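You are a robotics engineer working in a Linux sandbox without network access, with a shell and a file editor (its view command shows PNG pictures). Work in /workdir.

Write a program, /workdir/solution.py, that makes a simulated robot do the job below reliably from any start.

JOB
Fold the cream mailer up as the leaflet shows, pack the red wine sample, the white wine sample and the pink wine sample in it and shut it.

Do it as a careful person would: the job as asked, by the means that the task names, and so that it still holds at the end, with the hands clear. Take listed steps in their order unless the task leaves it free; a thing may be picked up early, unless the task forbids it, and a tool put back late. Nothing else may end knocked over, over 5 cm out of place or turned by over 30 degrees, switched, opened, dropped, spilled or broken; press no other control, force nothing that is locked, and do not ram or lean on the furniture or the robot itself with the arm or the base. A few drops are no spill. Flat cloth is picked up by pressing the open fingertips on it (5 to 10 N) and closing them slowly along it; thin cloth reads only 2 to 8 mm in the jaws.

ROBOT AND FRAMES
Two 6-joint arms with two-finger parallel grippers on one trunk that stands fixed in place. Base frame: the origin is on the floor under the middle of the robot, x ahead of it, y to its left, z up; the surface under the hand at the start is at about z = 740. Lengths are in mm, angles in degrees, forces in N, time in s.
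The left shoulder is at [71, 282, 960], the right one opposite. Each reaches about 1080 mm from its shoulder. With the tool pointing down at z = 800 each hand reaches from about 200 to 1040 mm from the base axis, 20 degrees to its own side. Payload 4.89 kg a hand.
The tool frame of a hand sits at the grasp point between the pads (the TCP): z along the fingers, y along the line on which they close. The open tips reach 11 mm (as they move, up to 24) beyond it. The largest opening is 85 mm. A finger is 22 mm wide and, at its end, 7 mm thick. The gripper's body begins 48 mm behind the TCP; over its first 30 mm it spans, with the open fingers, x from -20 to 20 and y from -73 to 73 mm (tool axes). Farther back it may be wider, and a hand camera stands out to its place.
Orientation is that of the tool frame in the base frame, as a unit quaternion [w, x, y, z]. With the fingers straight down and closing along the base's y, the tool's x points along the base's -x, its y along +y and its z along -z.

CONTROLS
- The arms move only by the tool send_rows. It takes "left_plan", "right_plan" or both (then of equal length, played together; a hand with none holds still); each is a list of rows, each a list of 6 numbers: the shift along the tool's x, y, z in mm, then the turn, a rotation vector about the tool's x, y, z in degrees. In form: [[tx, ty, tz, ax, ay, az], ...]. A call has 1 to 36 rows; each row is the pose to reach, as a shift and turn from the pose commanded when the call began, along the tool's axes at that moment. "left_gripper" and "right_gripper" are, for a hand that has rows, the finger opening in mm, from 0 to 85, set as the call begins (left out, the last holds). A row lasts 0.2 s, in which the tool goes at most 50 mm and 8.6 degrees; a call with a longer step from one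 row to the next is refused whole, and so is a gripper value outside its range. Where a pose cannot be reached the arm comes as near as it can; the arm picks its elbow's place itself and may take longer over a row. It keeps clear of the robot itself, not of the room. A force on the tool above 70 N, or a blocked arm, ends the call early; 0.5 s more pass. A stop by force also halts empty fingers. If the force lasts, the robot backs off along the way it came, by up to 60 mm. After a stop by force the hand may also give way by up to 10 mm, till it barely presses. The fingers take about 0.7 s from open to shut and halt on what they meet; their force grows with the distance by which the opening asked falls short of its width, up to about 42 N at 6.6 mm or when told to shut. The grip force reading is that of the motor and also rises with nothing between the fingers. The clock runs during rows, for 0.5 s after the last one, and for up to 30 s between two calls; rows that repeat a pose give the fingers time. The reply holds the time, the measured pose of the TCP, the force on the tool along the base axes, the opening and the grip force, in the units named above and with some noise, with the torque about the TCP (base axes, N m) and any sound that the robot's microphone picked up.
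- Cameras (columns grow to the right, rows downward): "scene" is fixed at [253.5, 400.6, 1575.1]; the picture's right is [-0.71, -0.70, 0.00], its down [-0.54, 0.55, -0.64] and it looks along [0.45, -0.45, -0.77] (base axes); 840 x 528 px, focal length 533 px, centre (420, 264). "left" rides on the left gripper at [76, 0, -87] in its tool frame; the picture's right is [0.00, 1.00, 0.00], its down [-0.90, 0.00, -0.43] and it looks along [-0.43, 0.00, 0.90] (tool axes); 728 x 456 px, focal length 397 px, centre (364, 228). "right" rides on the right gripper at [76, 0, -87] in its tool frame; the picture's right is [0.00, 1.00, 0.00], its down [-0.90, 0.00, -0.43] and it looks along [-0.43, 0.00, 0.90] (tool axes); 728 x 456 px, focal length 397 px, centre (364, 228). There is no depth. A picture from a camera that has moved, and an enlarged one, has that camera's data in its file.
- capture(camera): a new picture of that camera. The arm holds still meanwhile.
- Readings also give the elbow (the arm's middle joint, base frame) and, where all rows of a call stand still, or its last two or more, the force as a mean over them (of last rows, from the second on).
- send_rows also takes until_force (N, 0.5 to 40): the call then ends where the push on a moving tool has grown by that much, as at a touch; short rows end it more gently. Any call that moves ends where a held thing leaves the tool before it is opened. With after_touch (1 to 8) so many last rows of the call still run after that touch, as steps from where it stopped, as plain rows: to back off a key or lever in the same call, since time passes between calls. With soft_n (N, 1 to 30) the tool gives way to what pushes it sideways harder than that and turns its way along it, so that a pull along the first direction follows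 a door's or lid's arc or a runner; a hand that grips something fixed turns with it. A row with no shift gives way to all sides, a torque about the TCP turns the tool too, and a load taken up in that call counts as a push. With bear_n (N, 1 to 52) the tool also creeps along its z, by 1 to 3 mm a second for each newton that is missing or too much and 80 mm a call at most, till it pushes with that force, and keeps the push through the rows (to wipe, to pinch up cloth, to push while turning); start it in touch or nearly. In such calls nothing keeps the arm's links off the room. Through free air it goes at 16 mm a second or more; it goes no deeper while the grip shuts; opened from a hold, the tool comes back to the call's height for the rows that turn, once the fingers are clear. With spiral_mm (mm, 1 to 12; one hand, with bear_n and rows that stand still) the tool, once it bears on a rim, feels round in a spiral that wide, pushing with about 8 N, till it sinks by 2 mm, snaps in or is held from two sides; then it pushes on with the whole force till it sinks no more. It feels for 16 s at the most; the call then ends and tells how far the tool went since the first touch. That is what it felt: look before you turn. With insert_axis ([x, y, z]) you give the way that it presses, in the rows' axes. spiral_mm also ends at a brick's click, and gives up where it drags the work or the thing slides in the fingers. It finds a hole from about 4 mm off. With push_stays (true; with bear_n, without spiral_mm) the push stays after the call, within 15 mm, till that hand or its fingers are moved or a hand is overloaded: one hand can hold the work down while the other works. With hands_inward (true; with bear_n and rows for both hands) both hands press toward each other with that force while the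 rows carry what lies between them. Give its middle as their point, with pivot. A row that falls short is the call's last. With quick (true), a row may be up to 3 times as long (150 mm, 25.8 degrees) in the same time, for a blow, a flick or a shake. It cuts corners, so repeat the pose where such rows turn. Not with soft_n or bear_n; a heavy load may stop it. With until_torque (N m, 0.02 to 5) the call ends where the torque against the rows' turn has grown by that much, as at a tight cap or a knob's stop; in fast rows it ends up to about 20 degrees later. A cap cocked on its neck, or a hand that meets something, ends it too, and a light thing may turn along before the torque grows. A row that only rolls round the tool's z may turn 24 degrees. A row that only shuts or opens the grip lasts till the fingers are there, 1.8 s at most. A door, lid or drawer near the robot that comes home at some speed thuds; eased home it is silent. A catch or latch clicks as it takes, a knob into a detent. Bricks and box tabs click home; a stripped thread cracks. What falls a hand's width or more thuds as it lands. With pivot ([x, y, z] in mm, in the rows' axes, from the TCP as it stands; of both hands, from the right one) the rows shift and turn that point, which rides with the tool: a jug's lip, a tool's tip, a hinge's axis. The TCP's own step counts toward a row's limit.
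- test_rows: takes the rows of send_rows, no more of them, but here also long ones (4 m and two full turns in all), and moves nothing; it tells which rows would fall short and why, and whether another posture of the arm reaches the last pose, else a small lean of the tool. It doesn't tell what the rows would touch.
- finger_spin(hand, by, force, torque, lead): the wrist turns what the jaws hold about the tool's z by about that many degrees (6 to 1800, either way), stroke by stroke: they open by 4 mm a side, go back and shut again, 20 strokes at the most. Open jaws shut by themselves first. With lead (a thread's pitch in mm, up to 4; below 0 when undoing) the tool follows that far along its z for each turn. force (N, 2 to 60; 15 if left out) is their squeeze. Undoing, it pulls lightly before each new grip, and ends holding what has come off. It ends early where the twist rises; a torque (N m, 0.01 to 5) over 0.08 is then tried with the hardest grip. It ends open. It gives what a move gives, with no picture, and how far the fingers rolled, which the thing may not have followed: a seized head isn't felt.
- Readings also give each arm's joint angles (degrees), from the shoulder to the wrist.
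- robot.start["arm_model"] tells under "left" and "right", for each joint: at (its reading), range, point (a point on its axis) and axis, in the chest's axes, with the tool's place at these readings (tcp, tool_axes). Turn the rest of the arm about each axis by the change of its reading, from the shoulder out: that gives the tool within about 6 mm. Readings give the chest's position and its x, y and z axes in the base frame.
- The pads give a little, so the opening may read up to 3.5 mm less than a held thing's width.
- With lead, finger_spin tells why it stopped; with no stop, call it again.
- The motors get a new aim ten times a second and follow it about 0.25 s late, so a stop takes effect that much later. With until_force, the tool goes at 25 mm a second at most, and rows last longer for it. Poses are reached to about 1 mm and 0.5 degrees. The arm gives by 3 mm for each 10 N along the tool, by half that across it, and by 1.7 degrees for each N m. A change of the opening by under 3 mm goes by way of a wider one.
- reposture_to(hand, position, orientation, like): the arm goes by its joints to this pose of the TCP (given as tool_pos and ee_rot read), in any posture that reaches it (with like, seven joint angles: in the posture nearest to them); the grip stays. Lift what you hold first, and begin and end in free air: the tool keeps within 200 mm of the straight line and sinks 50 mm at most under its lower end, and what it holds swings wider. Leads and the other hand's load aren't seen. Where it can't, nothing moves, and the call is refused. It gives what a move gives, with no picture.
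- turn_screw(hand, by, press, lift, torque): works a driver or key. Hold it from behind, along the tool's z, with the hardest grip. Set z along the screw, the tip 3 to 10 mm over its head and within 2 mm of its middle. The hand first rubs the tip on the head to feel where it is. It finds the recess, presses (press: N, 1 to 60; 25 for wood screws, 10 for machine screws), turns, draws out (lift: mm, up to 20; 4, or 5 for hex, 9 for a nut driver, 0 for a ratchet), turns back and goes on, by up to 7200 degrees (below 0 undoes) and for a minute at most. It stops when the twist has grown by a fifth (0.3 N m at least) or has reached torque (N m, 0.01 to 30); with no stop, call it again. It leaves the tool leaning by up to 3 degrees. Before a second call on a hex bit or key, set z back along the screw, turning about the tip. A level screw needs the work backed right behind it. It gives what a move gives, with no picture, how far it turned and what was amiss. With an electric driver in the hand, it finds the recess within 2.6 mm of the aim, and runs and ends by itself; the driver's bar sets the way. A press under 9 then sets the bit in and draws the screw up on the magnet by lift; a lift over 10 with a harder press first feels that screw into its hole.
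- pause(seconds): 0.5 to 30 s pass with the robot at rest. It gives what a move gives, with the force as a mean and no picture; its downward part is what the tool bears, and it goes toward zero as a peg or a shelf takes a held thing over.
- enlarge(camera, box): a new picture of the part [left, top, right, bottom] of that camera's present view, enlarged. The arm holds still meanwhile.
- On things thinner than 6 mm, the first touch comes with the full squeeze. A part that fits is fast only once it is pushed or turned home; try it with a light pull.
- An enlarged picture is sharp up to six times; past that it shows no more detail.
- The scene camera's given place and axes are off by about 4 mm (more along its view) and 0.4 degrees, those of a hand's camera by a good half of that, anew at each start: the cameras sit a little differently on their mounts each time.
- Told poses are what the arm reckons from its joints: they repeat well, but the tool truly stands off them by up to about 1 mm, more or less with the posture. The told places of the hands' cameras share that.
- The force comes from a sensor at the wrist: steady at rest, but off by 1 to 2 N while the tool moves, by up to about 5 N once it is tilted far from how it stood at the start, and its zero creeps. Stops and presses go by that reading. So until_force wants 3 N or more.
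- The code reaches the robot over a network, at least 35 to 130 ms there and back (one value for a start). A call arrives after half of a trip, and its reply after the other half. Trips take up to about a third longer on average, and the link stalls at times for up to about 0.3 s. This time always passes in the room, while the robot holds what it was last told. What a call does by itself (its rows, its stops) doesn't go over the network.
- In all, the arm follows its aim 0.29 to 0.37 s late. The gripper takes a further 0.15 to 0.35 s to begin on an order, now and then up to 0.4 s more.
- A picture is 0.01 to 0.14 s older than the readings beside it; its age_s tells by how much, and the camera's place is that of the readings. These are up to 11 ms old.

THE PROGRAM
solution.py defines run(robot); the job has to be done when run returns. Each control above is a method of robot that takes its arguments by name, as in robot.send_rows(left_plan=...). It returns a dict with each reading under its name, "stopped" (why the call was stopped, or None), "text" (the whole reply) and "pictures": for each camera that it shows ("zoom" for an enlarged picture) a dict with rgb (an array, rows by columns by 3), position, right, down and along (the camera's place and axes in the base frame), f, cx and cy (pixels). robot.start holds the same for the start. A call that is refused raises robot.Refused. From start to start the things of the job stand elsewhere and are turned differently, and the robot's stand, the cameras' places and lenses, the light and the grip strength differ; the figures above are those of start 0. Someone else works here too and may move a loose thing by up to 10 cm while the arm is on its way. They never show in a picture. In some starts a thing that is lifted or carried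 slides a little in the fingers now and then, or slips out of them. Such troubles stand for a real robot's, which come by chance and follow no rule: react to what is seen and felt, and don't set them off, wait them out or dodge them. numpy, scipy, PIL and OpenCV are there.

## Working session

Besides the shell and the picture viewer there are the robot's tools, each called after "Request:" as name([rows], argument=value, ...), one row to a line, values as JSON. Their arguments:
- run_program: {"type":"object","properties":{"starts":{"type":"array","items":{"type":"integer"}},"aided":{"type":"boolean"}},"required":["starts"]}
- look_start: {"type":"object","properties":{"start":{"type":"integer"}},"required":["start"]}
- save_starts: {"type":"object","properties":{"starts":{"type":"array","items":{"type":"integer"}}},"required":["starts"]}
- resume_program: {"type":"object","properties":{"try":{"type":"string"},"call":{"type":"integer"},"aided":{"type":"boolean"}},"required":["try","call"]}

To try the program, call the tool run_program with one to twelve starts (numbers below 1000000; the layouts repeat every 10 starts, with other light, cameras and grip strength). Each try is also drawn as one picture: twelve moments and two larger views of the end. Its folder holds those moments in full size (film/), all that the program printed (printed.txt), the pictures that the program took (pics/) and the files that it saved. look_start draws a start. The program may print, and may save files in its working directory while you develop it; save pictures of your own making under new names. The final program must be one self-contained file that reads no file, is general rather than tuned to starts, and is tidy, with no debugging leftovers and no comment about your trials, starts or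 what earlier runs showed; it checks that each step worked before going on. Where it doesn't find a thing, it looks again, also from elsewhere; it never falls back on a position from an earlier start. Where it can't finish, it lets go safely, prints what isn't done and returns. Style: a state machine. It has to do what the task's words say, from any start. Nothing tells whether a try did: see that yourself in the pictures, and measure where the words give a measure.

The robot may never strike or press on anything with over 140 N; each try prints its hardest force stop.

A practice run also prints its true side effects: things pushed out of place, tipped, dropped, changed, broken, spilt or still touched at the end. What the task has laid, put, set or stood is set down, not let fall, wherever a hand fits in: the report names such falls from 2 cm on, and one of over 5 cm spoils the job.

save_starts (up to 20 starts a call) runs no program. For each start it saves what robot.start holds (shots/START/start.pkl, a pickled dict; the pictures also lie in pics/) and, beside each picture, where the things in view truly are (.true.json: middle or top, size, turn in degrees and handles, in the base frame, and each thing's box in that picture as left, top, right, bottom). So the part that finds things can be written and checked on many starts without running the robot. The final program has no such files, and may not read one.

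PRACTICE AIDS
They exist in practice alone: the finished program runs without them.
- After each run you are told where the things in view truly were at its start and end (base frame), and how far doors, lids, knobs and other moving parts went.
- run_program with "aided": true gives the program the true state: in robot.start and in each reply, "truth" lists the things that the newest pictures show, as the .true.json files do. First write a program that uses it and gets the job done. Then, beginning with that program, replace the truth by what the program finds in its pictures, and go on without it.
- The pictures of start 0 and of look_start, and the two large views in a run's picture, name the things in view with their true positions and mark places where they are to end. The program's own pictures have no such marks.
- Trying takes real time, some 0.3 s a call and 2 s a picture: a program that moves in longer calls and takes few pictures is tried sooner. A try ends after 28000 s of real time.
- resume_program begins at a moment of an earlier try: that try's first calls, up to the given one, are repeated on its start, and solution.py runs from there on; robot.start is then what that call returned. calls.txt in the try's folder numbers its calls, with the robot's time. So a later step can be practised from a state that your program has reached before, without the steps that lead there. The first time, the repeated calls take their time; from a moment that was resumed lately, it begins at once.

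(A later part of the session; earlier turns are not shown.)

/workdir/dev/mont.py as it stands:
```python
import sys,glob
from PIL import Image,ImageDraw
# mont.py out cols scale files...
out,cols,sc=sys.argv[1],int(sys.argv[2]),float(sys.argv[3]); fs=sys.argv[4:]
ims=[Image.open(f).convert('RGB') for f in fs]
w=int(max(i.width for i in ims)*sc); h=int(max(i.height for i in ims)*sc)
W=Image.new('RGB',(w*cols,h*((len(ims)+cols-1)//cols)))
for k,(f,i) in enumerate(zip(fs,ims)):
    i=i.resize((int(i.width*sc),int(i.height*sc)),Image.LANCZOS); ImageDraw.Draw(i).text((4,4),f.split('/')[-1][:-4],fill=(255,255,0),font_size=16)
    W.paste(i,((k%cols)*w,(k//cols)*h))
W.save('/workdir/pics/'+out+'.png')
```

View /workdir/pics/m.png

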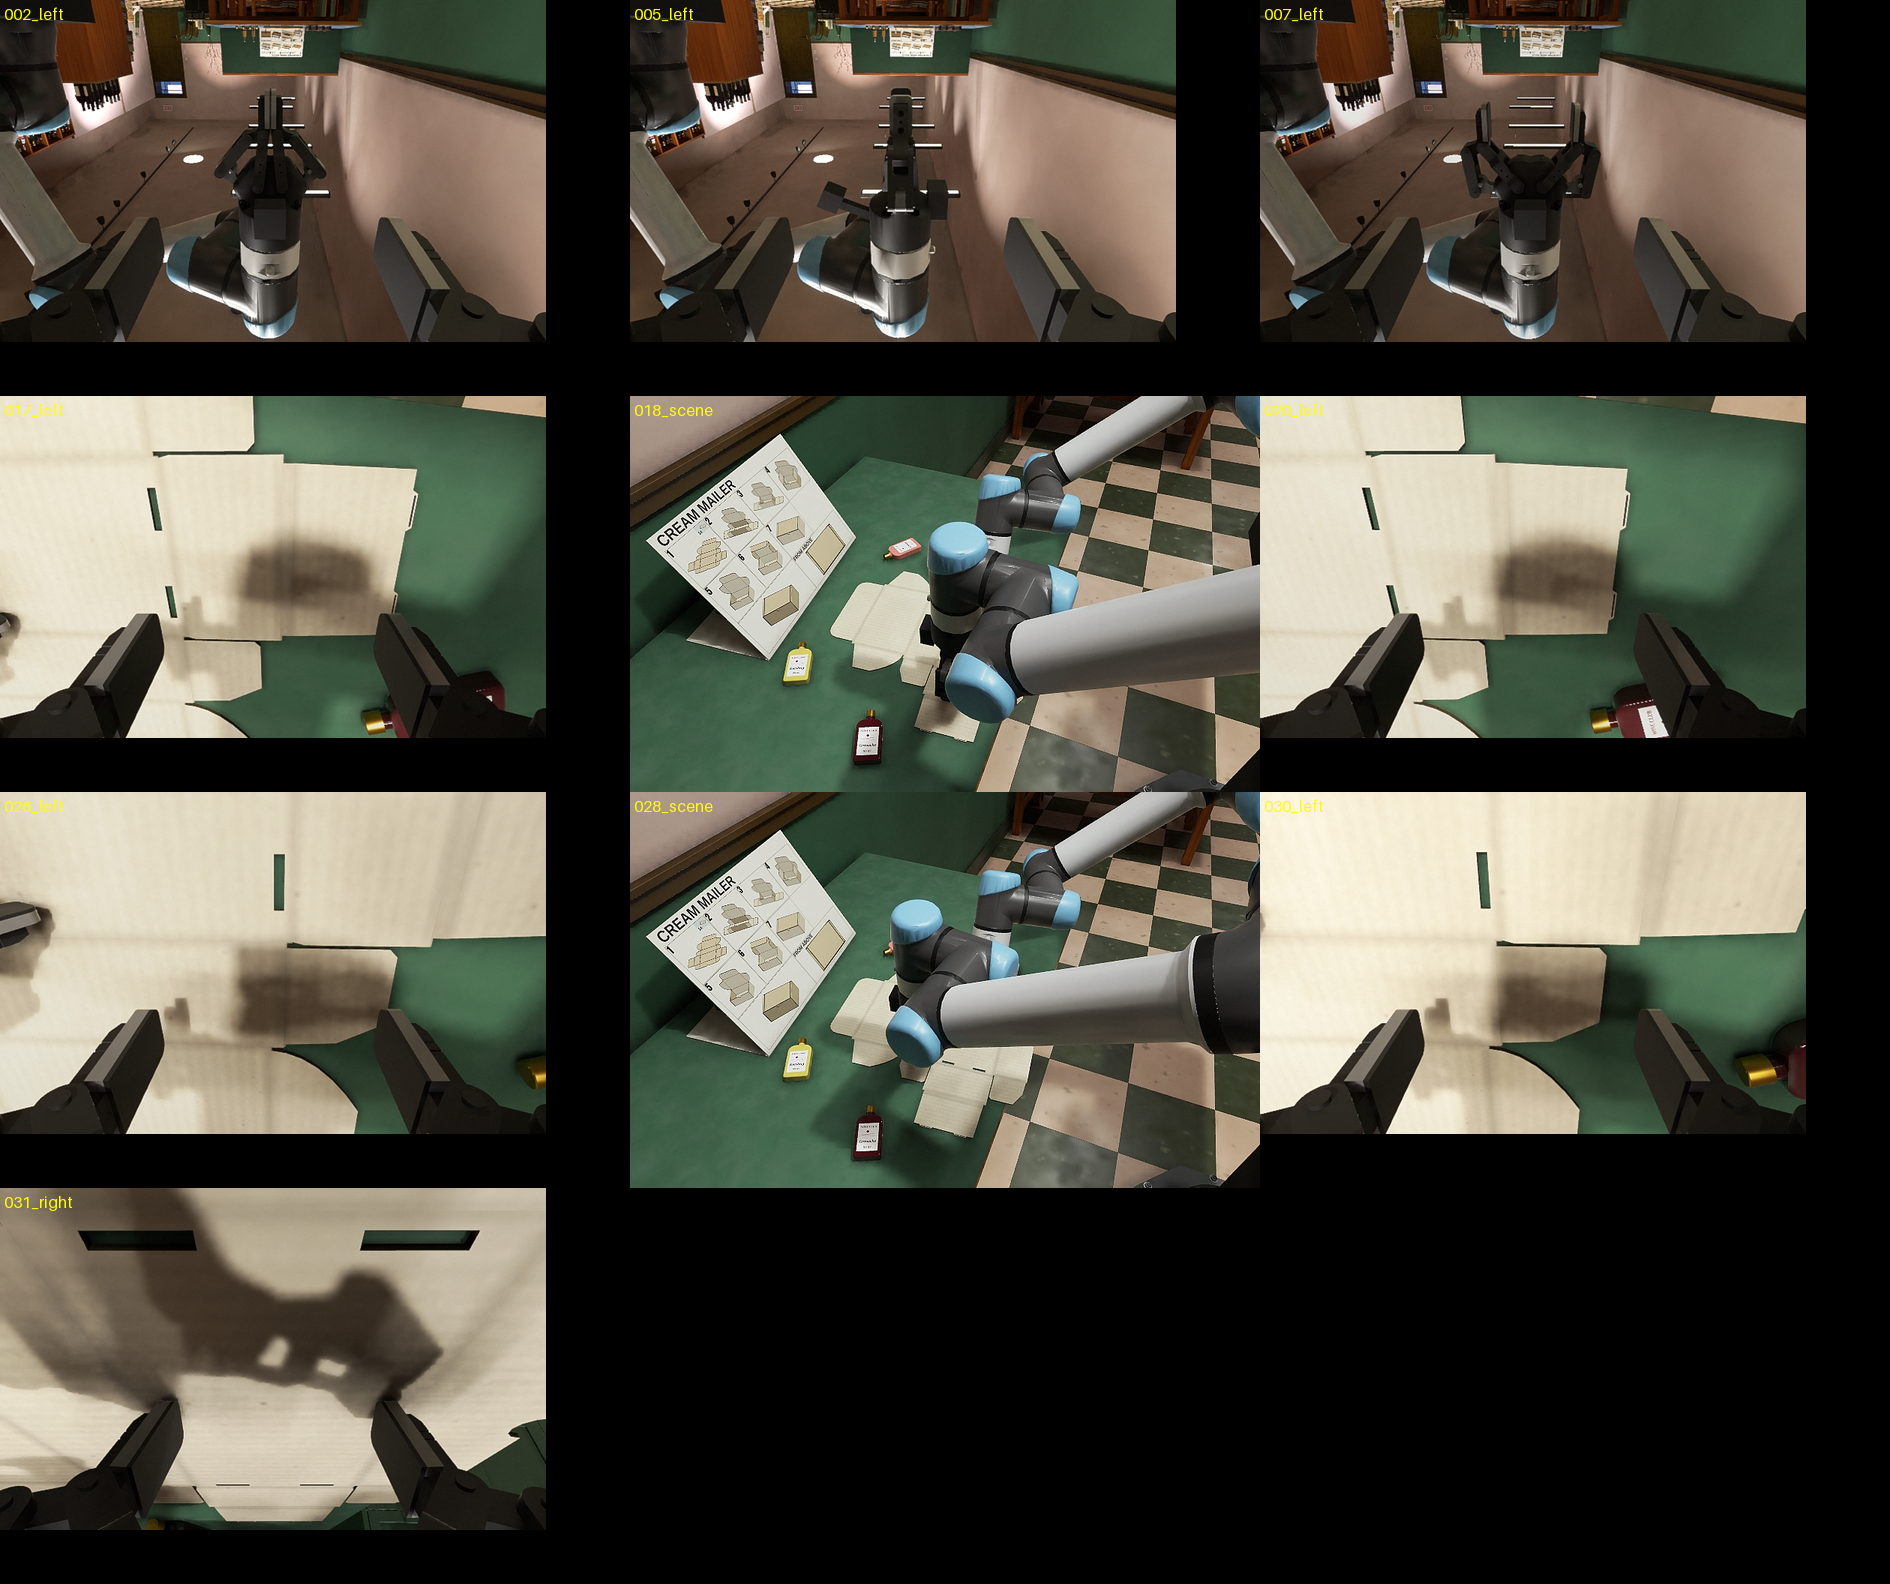

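```bash
cd /workdir; ls; ls dev runs; cat dev/lib0.py; cat dev/mk.sh dev/last.sh
```

```text
__pycache__
dev
pics
runs
shots
solution.py
start0
dev:
e1.py
e2.py
e3.py
last.sh
lib0.py
mk.sh
model.py
mont.py
rect.py
t.py

runs:
002_start3
003_start3
004_start3
005_start3
006_start3
007_start3
008_start3
009_start3
010_start3
011_start3
012_start3
import numpy as np, json, pickle, time
from scipy.spatial.transform import Rotation as Rot
np.set_printoptions(precision=1, suppress=True, linewidth=200)
def q2R(q): return Rot.from_quat([q[1],q[2],q[3],q[0]]).as_matrix()
def unit(v):
    v=np.asarray(v,float); return v/np.linalg.norm(v)
def rot(axis,deg): return Rot.from_rotvec(unit(axis)*np.radians(deg)).as_matrix()
X,Y,Z=np.eye(3)
def frame(z,x):
    z=unit(z); x=unit(np.asarray(x,float)-z*np.dot(x,z)); return np.c_[x,np.cross(z,x),z]
def T(p,R=np.eye(3)):
    M=np.eye(4); M[:3,:3]=R; M[:3,3]=p; return M
inv=np.linalg.inv
def mix(A,B,s,pt=(0,0,0)):
    pt=np.asarray(pt,float)
    R=A[:3,:3]@Rot.from_rotvec(Rot.from_matrix(A[:3,:3].T@B[:3,:3]).as_rotvec()*s).as_matrix()
    a=A[:3,3]+A[:3,:3]@pt; b=B[:3,3]+B[:3,:3]@pt
    return T(a+(b-a)*s-R@pt,R)
def dist(A,B): return np.linalg.norm(A[:3,3]-B[:3,3]), np.degrees(Rot.from_matrix(A[:3,:3].T@B[:3,:3]).magnitude())
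def cosd(a): return np.cos(np.radians(a))
def sind(a): return np.sin(np.radians(a))
def V(*a): return np.array(a,float)
class Bot:
    def __init__(s,robot):
        s.robot=robot; s.r=robot.start; s.cmd={h:s.pose(h) for h in('left','right')}; s.truth={}; s.note(robot.start); s.n=0; s.t0=time.time(); s.B=np.eye(4)
    def pose(s,h): return T(s.r[h+'_tool_pos'],q2R(s.r[h+'_ee_rot']))
    def note(s,r):
        s.fresh={t['name'].replace('cream mailer ','').replace('cream mailer','base'):t for t in r.get('truth') or []}
        s.truth.update(s.fresh)
    def box(s):
        m=s.truth['base']; return T([m['centre'][0],m['centre'][1],740],rot(Z,m['yaw']))
    def look(s,*cams,tag=''):
        F={}
        for c in cams:
            r=s.robot.capture(camera=c); s.n+=1; s.note(r); F.update(s.fresh)
        ab=lambda n:''.join(w[0] for w in n.split())+('' if n!='lid' else 'id')
        b=F.get('base')
        print(f'#{s.n} ({time.time()-s.t0:.0f}) LOOK',tag,' '.join(f"{ab(n)}={t['now']:.0f}" for n,t in sorted(F.items()) if 'now' in t), b and (b['centre'],b['yaw'],b['tilt']))
        return r
    def play(s,paths,grip={},v=40,w=7,hold=0,tag='',**kw):
        cur={h:s.cmd[h] for h in paths}; rows={h:[] for h in paths}
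        paths={h:(p if isinstance(p,list) else [p]) for h,p in paths.items()}
        for i in range(max(map(len,paths.values()))):
            nxt={h:p[min(i,len(p)-1)] for h,p in paths.items()}
            n=max(1,int(np.ceil(max(max(dist(cur[h],nxt[h])[0]/v,dist(cur[h],nxt[h])[1]/w) for h in paths)-1e-6)))
            for h in paths: rows[h]+=[mix(cur[h],nxt[h],(k+1)/n) for k in range(n)]
            cur=nxt
        for h in paths: rows[h]+=[rows[h][-1]]*hold
        N=len(next(iter(rows.values())))
        for a in range(0,N,36):
            args=dict(kw)
            for h in paths:
                I=inv(s.cmd[h]); L=[]
                for P in rows[h][a:a+36]:
                    D=I@P; L.append([float(x) for x in np.r_[D[:3,3],Rot.from_matrix(D[:3,:3]).as_rotvec(degrees=True)]])
                args[h+'_plan']=L
                if h in grip and a==0: args[h+'_gripper']=grip[h]
            s.r=r=s.robot.send_rows(**args); s.n+=1
            extra=[l for l in r['text'].split('\n') if not any(l.startswith(k) for k in('time_s','left_','right_','chest','left joints allow','right joints allow'))]
            odd=r['stopped'] or any('out of reach' in l for l in extra) or 'bear_n' in kw or 'soft_n' in kw
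            for h in paths: s.cmd[h]=s.pose(h) if odd else rows[h][a:a+36][-1]
            s.show(('left','right'),tag,extra)
            if r['stopped']: break
        return r
    def show(s,hs,tag,extra=''):
        r=s.r; Bi=inv(s.B); o=f"#{s.n} t={r['time_s']} ({time.time()-s.t0:.0f}) {tag}"
        for h in hs:
            P=s.pose(h); o+=f" | {h[0]} tip{(Bi@P@[0,0,TIP,1])[:3]} F{Bi[:3,:3]@r[h+'_force']} g{r[h+'_finger_gap']} e{Bi[:3,:3]@(P[:3,3]-s.cmd[h][:3,3])}"
        print(o,[e[:60] if e.startswith('stopped') else e for e in extra] or '')
    def go(s,h,path,g=None,**kw): return s.play({h:path},{} if g is None else {h:g},**kw)
    def tip(s,p,z,x,pt=None):
        R=frame(z,x); pt=V(0,0,TIP) if pt is None else np.asarray(pt,float)
        return s.B@T(np.asarray(p,float)-R@pt,R)
    def shifted(s,h,d): return T(s.B[:3,:3]@np.asarray(d,float))@s.cmd[h]
TIP=24.0
#!/bin/bash
cd /workdir/dev; cat "$@" > ../solution.py; python3 -m py_compile ../solution.py
#!/bin/bash
# last.sh cols scale [pattern]
cd /workdir; date; d=$(ls -d runs/* | tail -1); echo $d
python3 dev/mont.py m ${1:-3} ${2:-0.6} $(ls $d/pics/*${3}*.png | grep -v 000_)
```

```bash
cd /workdir; cat dev/model.py; cat dev/e3.py
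```

```text
"""Offline model: arms, grippers, mailer; reach, clearance and drawing."""
import numpy as np, cv2
from scipy.spatial import cKDTree, ConvexHull
from lib0 import *
def ik(h,P):
    """joint angles + link points, usual posture. returns None when out of reach"""
    m=1 if h=='left' else -1
    M=np.diag([1,m,1.]); p=M@P[:3,3]; z=M@P[:3,2]; x=M@P[:3,0]
    wc=p-242*z; S=V(60,420,960); d=wc-S; r=np.hypot(d[0],d[1])
    if r<135: return None
    a=np.arctan2(d[1],d[0])+np.arcsin(134/r)
    f=V(np.cos(a),np.sin(a),0); n=V(-np.sin(a),np.cos(a),0)
    j5=np.cross(z,n); s5=np.linalg.norm(j5); j5/=s5
    w2=wc-100*j5; w1=w2+127*n
    rr=(w1-S)@f; hh=w1[2]-960; D=np.hypot(rr,hh)
    c=(D*D-425**2-392**2)/(2*425*392)
    ok=c<np.cos(np.radians(2)); c=min(c,1)
    q3=np.arccos(c); q2=np.arctan2(rr,hh)-np.arctan2(392*np.sin(q3),425+392*np.cos(q3))
    el=S-7*n+425*(f*np.sin(q2)+Z*np.cos(q2))
    q4=np.degrees(q2+q3)+90-np.degrees(np.arctan2(j5@f,j5[2]))
    q4=(q4+66)%360-66
    q5=np.degrees(np.arctan2(s5,-z@n))
    ref=-j5; q6=np.degrees(np.arctan2(np.cross(ref,x)@z,ref@x))
    q=V(-np.degrees(a),np.degrees(q2),np.degrees(q3),q4,q5,q6)
    caps=[(S-138*n,el-131*n,56),(el-150*n,el+30*n,60),(el,w1,42),(w1+50*n,w2,43),(w2-55*j5,wc,43),(wc-58*z,wc+100*z,43)]
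    return dict(q=q,D=D,ok=ok and abs(q6)<175 and q4<273 and q5<170,caps=[(M@u,M@v,r) for u,v,r in caps])
def boxv(x0,x1,y0,y1,z0,z1): return np.array([[x,y,z] for x in(x0,x1) for y in(y0,y1) for z in(z0,z1)],float)
def prism(w,yz): return np.array([[x,y,z] for x in(-w,w) for y,z in yz],float)
def bar(w,a,b,r):
    t=np.radians(np.arange(0,360,45)); return prism(w,[(c[0]+r*np.cos(k),c[1]+r*np.sin(k)) for c in(a,b) for k in t])
def tipz(g): return -77.5+np.sqrt(57.5**2-(g/2-5.5)**2)+44.5
def gripper(g):
    y=g/2; t=tipz(g); parts=[]
    al=np.arcsin(37/57.5)-np.arcsin((y-5.5)/57.5)
    drv=(30.6+31.5*np.cos(al)+3.76*np.sin(al),-83.5+31.5*np.sin(al)-3.76*np.cos(al))
    side=[boxv(-11,11,y,y+7,t-37.5,t),prism(8,[(y+7,t-5),(y+12,t-7),(y+14.5,t-37),(y+7,t-37)]),
          bar(13.5,(y+7.7,t-44.5),(y+25.7,t-51),6.5),bar(13.5,(y+25.7,t-51),drv,6),bar(19.5,(y+7.7,t-44.5),(13.2,-77.5),6),bar(12,drv,(30.6,-83.5),7)]
    for s in side: parts+=[s,s*[1,-1,1]]
    k=np.radians(np.arange(0,360,30))
    parts.append(boxv(-30,30,-42,42,-95,-70))
    parts.append(np.array([[38*np.cos(a),38*np.sin(a),z] for a in k for z in(-142,-90)]))
    Rc=frame([-.43,0,.9],[.9,0,.43])
    parts.append(boxv(-15,15,-22,22,-28,0)@Rc.T+[76,0,-87])
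    parts.append(bar(6,(0,0),(0,0),6)+[0,0,0]) ; parts[-1]=np.array([[x,yy,z] for x,z in((36,-135),(36,-123),(82,-108),(82,-120)) for yy in(-6,6)],float)
    parts.append(boxv(-62,-40,-22,22,-185,-145))
    return parts
def sample(v,step=2.5):
    H=ConvexHull(v); out=[]
    for tri in v[H.simplices]:
        n=int(max(np.linalg.norm(tri-np.roll(tri,1,0),axis=1))/step)+1
        i,j=np.mgrid[0:n+1,0:n+1]; m=i+j<=n
        out.append(tri[0]+np.outer(i[m]/n,tri[1]-tri[0])+np.outer(j[m]/n,tri[2]-tri[0]))
    P=np.vstack(out); return P[np.unique(np.round(P/step*1.5),axis=0,return_index=True)[1]]
_c={}
def gpts(g):
    g=round(g)
    if g not in _c:
        L=[sample(v,2.5 if i<12 else 5) for i,v in enumerate(gripper(g))]
        _c[g]=(np.vstack(L),np.concatenate([[i]*len(l) for i,l in enumerate(L)]))
    return _c[g]
PN=['pad','pad','back','back','foll','foll','coup','coup','spr','spr','drv','drv','palm','base','cam','arm','plug']
def sym(h): return h+[(-u,v) for u,v in h[::-1]]
EAR=[(100,61.5),(151,61.5),(155,66),(155,106),(130,120),(100,122)]
PAN={'base':(None,None,None,sym([(103.2,-58.5),(103.2,58.5)])),
 'fw':('base',(0,-58.5),(-1,0),sym([(100,-58.5),(100,-123.7)])),
 'bw':('base',(0,58.5),(1,0),sym([(100,58.5),(100,123.7)])),
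 'lid':('bw',(0,123.7),(1,0),sym([(93,123.7),(93,237)])),
 'tf':('lid',(0,237),(1,0),sym([(88.5,237),(88.5,279),(82,292),(69,297.5)]))}
for c,m in(('r',1),('l',-1)):
    f=lambda L,k=1:[(m*u,k*v) for u,v in L]
    PAN[c+'fe']=('fw',(100*m,0),(0,-m),f(EAR,-1)); PAN[c+'be']=('bw',(100*m,0),(0,-m),f(EAR))
    PAN[c+'ow']=('base',(103.2*m,0),(0,-m),f([(103.2,-60),(168.3,-60),(168.3,60),(103.2,60)]))
    PAN[c+'wt']=(c+'ow',(168.3*m,0),(0,-m),f([(168.3,-56.7),(175.1,-56.7),(175.1,56.7),(168.3,56.7)]))
    PAN[c+'iw']=(c+'wt',(175.1*m,0),(0,-m),f([(175.1,-56.4),(239,-53.5),(239,53.5),(175.1,56.4)]))
    PAN[c+'lw']=('lid',(92*m,0),(0,-m),f([(92,126),(101,127),(111,131),(121,138),(141,161),(149,174),(149,211),(92,231)]))
def ptf(n,A):
    par,pv,ax,_=PAN[n]
    if par is None: return np.eye(4)
    R=rot([*ax,0],A.get(n,0)); p=V(*pv,1.5)
    return ptf(par,A)@T(p-R@p,R)
def ppt(n,A,u,v,z=1.5): return (ptf(n,A)@[u,v,z,1])[:3]
def panels(A): return {n:np.array([[u,v,z,1] for u,v in PAN[n][3] for z in(0.1,2.9)])@ptf(n,A).T[:,:3] for n in PAN}
def pdist(n,A,pts):
    """distance from points (box frame) to a panel"""
    I=inv(ptf(n,A)); q=pts@I[:3,:3].T+I[:3,3]; E=ConvexHull(np.array(PAN[n][3],float)).equations
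    e=(q[:,:2]@E[:,:2].T+E[:,2]).max(1); zz=np.abs(q[:,2]-1.5)-1.4
    return np.where((e>0)|(zz>0),np.hypot(np.maximum(e,0),np.maximum(zz,0)),np.maximum(e,zz))
def tf(P,pts): return pts@P[:3,:3].T+P[:3,3]
def segd(pts,a,b):
    d=b-a; t=np.clip((pts-a)@d/(d@d),0,1); return np.linalg.norm(pts-a-np.outer(t,d),axis=1)
def check(B,hands,A=None,near=6,tag='',quiet=False):
    """hands: {h:(pose in base frame, gap)}"""
    o=tag; K={}; G={}; res={}
    for h,(P,g) in hands.items():
        k=K[h]=ik(h,P); pts,lab=gpts(g); G[h]=W=tf(P,pts); Q=tf(inv(B),W)
        o+=f" | {h[0]} {'' if k['ok'] else 'UNREACH '}D{k['D']:.0f} q{np.round(k['q']).astype(int)}"
        zmin=min(min(a[2],b[2])-r for a,b,r in k['caps'])-740
        if zmin<25: o+=f' ARMLOW {zmin:.0f}'
        i=Q[:,2].argmin()
        if Q[i,2]<near: o+=f' table:{PN[lab[i]]}{Q[i,2]:.1f}'
        if A is not None:
            for n in PAN:
                d=pdist(n,A,Q); i=d.argmin(); res[h,n]=d[i]
                if d[i]<near: o+=f' {n}:{PN[lab[i]]}{d[i]:.1f}'
    if len(hands)==2:
        gg=cKDTree(G['left'][::3]).query(G['right'][::3])[0].min(); aa=1e9
        for h,k in(('left','right'),('right','left')):
            for a,b,r in K[h]['caps']:
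                aa=min(aa,segd(G[k][::10],a,b).min()-r)
                for c,d,r2 in K[k]['caps']: aa=min(aa,segd(np.linspace(c,d,15),a,b).min()-r-r2)
        o+=f' | grips {gg:.0f} arms {aa:.0f}'; res['gg']=gg; res['aa']=aa
    res['text']=o
    if not quiet: print(o)
    return res
def draw(B,hands,A,eye=(-.6,-1,.7),sc=1.3,size=(560,460),c=(0,20,70),arms=True,tag=''):
    objs=[(v,(225,205,150) if n[-1]!='e' else (230,170,120)) for n,v in panels(A).items()]
    for h,(P,g) in hands.items():
        col=(90,110,200) if h=='left' else (200,90,90)
        objs+=[(tf(inv(B)@P,v),col) for v in gripper(g)]
        if arms:
            for a,b,r in ik(h,P)['caps'][2:]:
                F=frame(b-a,[.3,.5,.7]); k=np.radians(np.arange(0,360,30)); ring=np.outer(np.cos(k),F[:,0])*r+np.outer(np.sin(k),F[:,1])*r
                objs.append((tf(inv(B),np.vstack([a+ring,b+ring])),tuple(.5*x+110 for x in col)))
    e=unit(eye); rt=unit(np.cross(Z,e)) if abs(e[2])<.999 else X; up=np.cross(e,rt); W,H=size
    im=np.full((H,W,3),245,np.uint8); zb=np.full((H,W),-1e9); ids=np.zeros((H,W),int)
    for oi,(v,col) in enumerate(objs):
        Hh=ConvexHull(v); q=np.c_[W/2+sc*(v-c)@rt,H/2-sc*(v-c)@up,(v-c)@e]
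        for s,eq in zip(Hh.simplices,Hh.equations):
            if eq[:3]@e<1e-3: continue
            t=q[s]; x0,y0=np.maximum(t[:,:2].min(0).astype(int),0); x1,y1=np.minimum(t[:,:2].max(0).astype(int)+2,[W,H])
            if x1<=x0 or y1<=y0: continue
            try: Mi=inv(np.c_[t[:,:2],np.ones(3)])
            except Exception: continue
            xx,yy=np.meshgrid(np.arange(x0,x1),np.arange(y0,y1)); w=np.stack([xx,yy,xx*0+1],-1)@Mi
            z=w@t[:,2]; m=(w>-1e-6).all(-1)&(z>zb[y0:y1,x0:x1])
            zb[y0:y1,x0:x1][m]=z[m]; ids[y0:y1,x0:x1][m]=oi+1
            im[y0:y1,x0:x1][m]=np.array(col)*(.55+.45*abs(eq[:3]@unit(e+[.2,.1,.8])))
    im[1:][ids[1:]!=ids[:-1]]=30; im[:,1:][ids[:,1:]!=ids[:,:-1]]=30
    cv2.putText(im,tag,(5,16),0,.5,(0,0,0),1); return im
def sheet(ims,cols=3,name='v'):
    while len(ims)%cols: ims=ims+[ims[0]*0]
    cv2.imwrite(f'/workdir/pics/{name}.png',np.vstack([np.hstack(ims[i:i+cols]) for i in range(0,len(ims),cols)])[:,:,::-1])
def tipP(B,p,z,x,pt=(0,0,24)):
    R=frame(z,x); return B@T(V(*p)-R@V(*pt),R)
if __name__=='__main__':
    print(ik('left',T([701.2,334.7,991.5],frame(-Z,-X)))['q'],ik('right',T([721.8,13.2,765.9],q2R([-0.013,-0.05,0.971,0.231])))['q'],ik('left',T([685.6,351,766.1],q2R([-0.002,-0.052,0.999,0])))['q'])
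    B=T([714,83,740],rot(Z,-84)); ims=[]
    for th in (0,90,130):
        A={'fw':th}; p=ppt('fw',A,-20,-123 if th==0 else -112,0)
        H={'left':(tipP(B,p,[0.2,.1+th/200,-1],-Y,(-11,0,24)),0),'right':(tipP(B,[0,5,8],[-.55,-.2,-1],-Y),0)}
        check(B,H,A); ims.append(draw(B,H,A))
    sheet(ims)
def run(robot):
    b=Bot(robot); b.B=b.box()
    def ax(h,d): return [float(x) for x in b.cmd[h][:3,:3].T@b.B[:3,:3]@unit(d)]
    zr=unit([-.5,0,-1]); H=V(20,0,0); O=[0,0,11.5]
    def pad(u,v,z,t=2.5): return b.tip([u,v,z],[sind(t),0,-cosd(t)],-Y,pt=[0,42.5,11])
    # look at own fingertip from the other hand
    b.play({'left':T([600,190,900],frame([0,-1,0.0],-Z)),'right':T([600,-30,900],frame(-Z,-Y))},{'left':85,'right':0})
    robot.capture(camera='left')
    b.go('right',T([600,-30,900],frame(-Z,-X)),g=40); robot.capture(camera='left')
    b.go('right',T([600,-30,900],frame(-Z,-Y)),g=85); robot.capture(camera='left')
    b.play({'left':[T([600,330,950],frame([0,-1,-1],-Z)),pad(-246,0,60)],'right':b.tip(H+[0,0,80],zr,[1,0,0],pt=O)},{'left':85,'right':80})
    b.play({'left':pad(-246,0,7),'right':b.tip(H+[0,0,14],zr,X,pt=O)})
    b.go('right',b.cmd['right'],hold=8,bear_n=28,push_stays=True,insert_axis=ax('right',-Z))
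    def lift(u,v,arc):
        b.go('left',pad(u-6,v,-1.0),v=3,hold=2)
        b.go('left',pad(u+3,v,-1.0),v=3,hold=2)
        P=b.cmd['left']
        b.go('left',[T(b.B[:3,:3]@V(*d))@P for d in arc],bear_n=6,insert_axis=ax('left',X)); b.look('left','scene')
        b.go('left',b.shifted('left',[-25,0,0]),v=20,hold=2); b.look('left')
    lift(-239,0,[(110*(1-cosd(a)),0,110*sind(a)) for a in range(3,40,3)])
    b.go('left',[b.shifted('left',[0,0,60]),pad(-162,90,130),pad(-162,90,10)])
    lift(-155,90,[(55*(1-cosd(a))*.3,-100*(1-cosd(a))*.3,55*sind(a)) for a in range(4,50,4)])
    b.look('right')
```

View /workdir/start0/pics/000_scene.png

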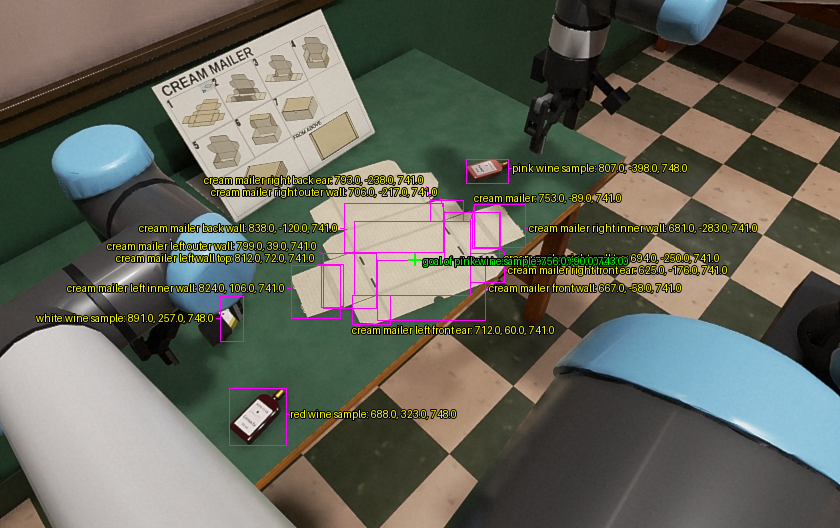

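```bash
cd /workdir; ls -la pics; ls runs/*/pics | head -80; cat runs/011_start3/printed.txt | cut -c1-260
```

```text
total 12360
drwxr-xr-x 2 agent agent    4096 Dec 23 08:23 .
drwxr-xr-x 8 agent agent    4096 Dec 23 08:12 ..
-rw-r--r-- 1 agent agent 3335254 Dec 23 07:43 leaf.png
-rw-r--r-- 1 agent agent 2601871 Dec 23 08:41 m.png
-rw-r--r-- 1 agent agent 3246144 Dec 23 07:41 scenes0.png
-rw-r--r-- 1 agent agent 3337586 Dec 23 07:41 scenes1.png
-rw-r--r-- 1 agent agent  115375 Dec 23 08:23 v.png
runs/002_start3/pics:
000_left.json
000_left.png
000_right.json
000_right.png
000_scene.json
000_scene.png
001_zoom.json
001_zoom.png
002_zoom.json
002_zoom.png
003_zoom.json
003_zoom.png
004_zoom.json
004_zoom.png
005_zoom.json
005_zoom.png
006_zoom.json
006_zoom.png
007_zoom.json
007_zoom.png
011_left.json
011_left.png
013_left.json
013_left.png
014_scene.json
014_scene.png
016_left.json
016_left.png

runs/003_start3/pics:
000_left.json
000_left.png
000_right.json
000_right.png
000_scene.json
000_scene.png
002_left.json
002_left.png
005_left.json
005_left.png
007_left.json
007_left.png
010_left.json
010_left.png
012_left.json
012_left.png
015_left.json
015_left.png
017_left.json
017_left.png
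033_left.json
033_left.png
034_right.json
034_right.png

runs/004_start3/pics:
000_left.json
000_left.png
000_right.json
000_right.png
000_scene.json
000_scene.png
010_left.json
010_left.png
013_left.json
013_left.png
015_left.json
015_left.png
018_left.json
018_left.png
020_left.json
020_left.png
023_left.json
023_left.png
025_left.json
025_left.png
028_left.json
028_left.png
030_left.json
#1 t=3.8 (3)  | l tip[-202.2   -0.1   50.4] F[-0.5  0.2  0.4] g85.2 e[0.6 0.  0.4] | r tip[13.4 -0.7 69.1] F[-0.7  0.6  0.5] g80.3 e[-1.  -0.7  0.3] 
[[   0.    -1.     0.1 -204.4]
 [  -1.    -0.     0.     0. ]
 [  -0.    -0.1   -1.    73.9]
 [   0.     0.     0.     1. ]]
#2 t=5.0 (4)  | l tip[-202.7    0.2   -2.9] F[-0.8  0.1  0.6] g85.2 e[0.1 0.4 0.1] | r tip[13.7 -0.3  3.2] F[-1.2  0.1  1.1] g80.3 e[-0.6 -0.3  0.3] 
#3 t=7.3 (5)  | l tip[-202.8   -0.3  -10. ] F[-0.4 -0.1  1. ] g85.2 e[0. 0. 0.] | r tip[13.7 -0.3  3.2] F[-1.   0.   0.7] g80.3 e[-0.6 -0.4  0.4] ['stopped in row 9 (left hand): the force on the tool changed ']
z0 0.1284501469296604
#4 t=9.9 (10)  | l tip[-202.9   -0.7   -9.6] F[-0.3  0.   0.8] g85.2 e[-0.2 -0.5  0.4] | r tip[12.6  0.5 -4.3] F[-1.1 -3.4 27.4] g84.3 e[0. 0. 0.] 
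#5 t=11.4 (11)  | l tip[-194.7    0.1   -8.6] F[-1.  -0.4  0.5] g85.2 e[-0.  -0.1  1.2] | r tip[12.6  0.5 -4.3] F[-1.3 -3.4 27.1] g84.3 e[0. 0. 0.] 
#6 t=12.8 (13)  | l tip[-194.    -0.2   -8. ] F[-2.4  0.2  3.4] g85.2 e[-0.7 -0.4  1.8] | r tip[12.6  0.5 -4.3] F[-1.2 -3.3 27.1] g84.3 e[0. 0. 0.] 
#7 t=14.7 (17)  | l tip[-192.6   -0.6    0.8] F[-0.3  0.2 -0.2] g85.2 e[ 0.  -0.8  0.6] | r tip[12.6  0.5 -4.3] F[-1.2 -3.2 27.3] g84.3 e[0. 0. 0.] 
#8 (18) LOOK  bw=0 fw=0 lbe=0 lfe=0 liw=-0 low=0 lwt=-0 rbe=0 rfe=0 row=0 rwt=-0 ([714.0, 83.0, 741.0], -84.0, 0)
#9 t=17.0 (22)  | l tip[-190.4   -0.4   20.8] F[-0.6 -0.4  0. ] g85.2 e[-0.7 -0.5  0.6] | r tip[12.6  0.5 -4.3] F[-1.3 -3.4 27.3] g84.3 e[0. 0. 0.] 
#10 (23) LOOK  bw=0 fw=0 lbe=0 lfe=0 liw=-0 low=0 lwt=-0 rbe=0 rfe=0 row=0 rwt=-0 ([714.0, 83.0, 741.0], -84.0, 0)
#11 t=19.3 (26)  | l tip[-183.1   -0.2   40.6] F[-0.6  0.1  0.1] g85.2 e[-0.5 -0.4  0.4] | r tip[12.6  0.5 -4.3] F[-1.1 -3.2 27.3] g84.3 e[0. 0. 0.] 
#12 (27) LOOK  bw=0 fw=0 lbe=0 lfe=0 liw=-0 low=0 lwt=-0 rbe=0 rfe=0 row=0 rwt=-0 ([714.0, 83.0, 741.0], -84.0, 0)
#13 t=21.6 (31)  | l tip[-170.1   -0.6   60.7] F[-0.7 -0.3 -0.1] g85.2 e[-0.4 -0.7  0.5] | r tip[12.6  0.5 -4.3] F[-1.2 -2.9 27.3] g84.3 e[0. 0. 0.] 
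#15 (34) LOOK  bw=0 fw=0 lbe=0 lfe=0 liw=-0 low=0 lwt=-0 rbe=0 rfe=0 row=0 rwt=-0 ([714.0, 83.0, 741.0], -84.0, 0)
#16 t=23.7 (37)  | l tip[-212.6   -0.6   60.6] F[-0.5 -0.1  0.1] g85.2 e[-1.  -0.8  0.4] | r tip[12.7  0.6 -4.3] F[-0.7 -3.7 27.9] g84.3 e[0.  0.1 0. ] 
#17 (38) LOOK  bw=0 fw=0 lbe=0 lfe=0 liw=-0 low=0 lwt=-0 rbe=0 rfe=0 row=0 rwt=-0 ([714.0, 83.0, 741.0], -84.0, 0)
#18 t=26.2 (42)  | l tip[-118.7   90.    -8.1] F[-0.1 -0.3  1. ] g85.2 e[-0.1 -0.1  1.7] | r tip[12.6  0.5 -4.3] F[-0.9 -3.9 28. ] g84.3 e[0.  0.1 0. ] 
#19 t=28.2 (46)  | l tip[-110.7   90.2   -8.3] F[-6.6 -0.   0.4] g85.2 e[-2.   0.   1.5] | r tip[12.7  0.6 -4.3] F[-0.6 -3.4 27.3] g84.3 e[0.  0.2 0. ] 
#20 t=30.0 (49)  | l tip[-109.8   89.9    1.9] F[-4.3  1.   0.2] g85.2 e[-2.2 -0.3  1.7] | r tip[12.7  0.6 -4.4] F[-0.6 -3.3 27.6] g84.3 e[ 0.   0.2 -0.1] 
#21 (50) LOOK  bw=0 fw=0 lbe=11 liw=-0 llw=-0 low=0 lwt=-0 lid=-0 rbe=0 rfe=0 row=0 ([715.0, 83.0, 741.0], -84.0, 0)
#22 t=32.1 (53)  | l tip[-105.1   87.2   16.2] F[-0.7  0.3  0. ] g85.2 e[-0.5 -1.   1. ] | r tip[12.8  0.6 -4.3] F[-0.4 -3.  27.6] g84.3 e[0.1 0.2 0. ] 
#23 (55) LOOK  bw=0 fw=0 lbe=0 liw=-0 llw=-0 low=0 lwt=-0 lid=-0 rbe=0 rfe=0 row=0 ([715.0, 83.0, 741.0], -84.0, 0)
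#24 t=34.3 (58)  | l tip[-101.1   79.5   31.4] F[-0.4 -0.1  0.5] g85.2 e[-0.5 -0.6  1.2] | r tip[12.8  0.6 -4.3] F[-0.4 -3.2 27.5] g84.3 e[0.1 0.2 0. ] 
#26 (61) LOOK  bw=0 fw=0 lbe=0 liw=-0 llw=-0 low=0 lwt=-0 rbe=0 rfe=0 row=0 rwt=-0 ([715.0, 83.0, 741.0], -84.0, 0)
#27 t=37.0 (64)  | l tip[-127.5   79.7   31.4] F[0.  0.  0.3] g85.2 e[-0.9 -0.4  1.2] | r tip[12.8  0.6 -4.4] F[-0.2 -3.  27.8] g84.3 e[ 0.1  0.2 -0.1] 
#28 (65) LOOK  bw=0 fw=0 lbe=0 liw=-0 llw=-0 low=0 lwt=-0 rbe=0 rfe=0 row=0 rwt=-0 ([715.0, 83.0, 741.0], -84.0, 0)
#29 t=38.7 (67)  | l tip[-207.4   78.8  140.6] F[-0.2 -0.1  0.5] g85.2 e[-0.8 -1.3  0.6] | r tip[12.8  0.6 -4.4] F[ 0.1 -2.9 27.9] g84.3 e[ 0.1  0.2 -0.1] 
#30 t=41.1 (71)  | l tip[-207.8   79.5  140.6] F[-0.6 -0.   0.5] g85.2 e[-1.2 -0.7  0.6] | r tip[13.5 18.3 -3.6] F[-1.2 -4.6 13.1] g82.5 e[0. 0. 0.] 
#32 (74) LOOK  bw=0 fw=0 lbe=0 lfe=0 liw=-0 low=0 lwt=-0 lid=-0 rbe=0 rfe=0 rlw=0 row=0 rwt=-0 ([726.0, 84.0, 741.0], -83.0, 0)
```

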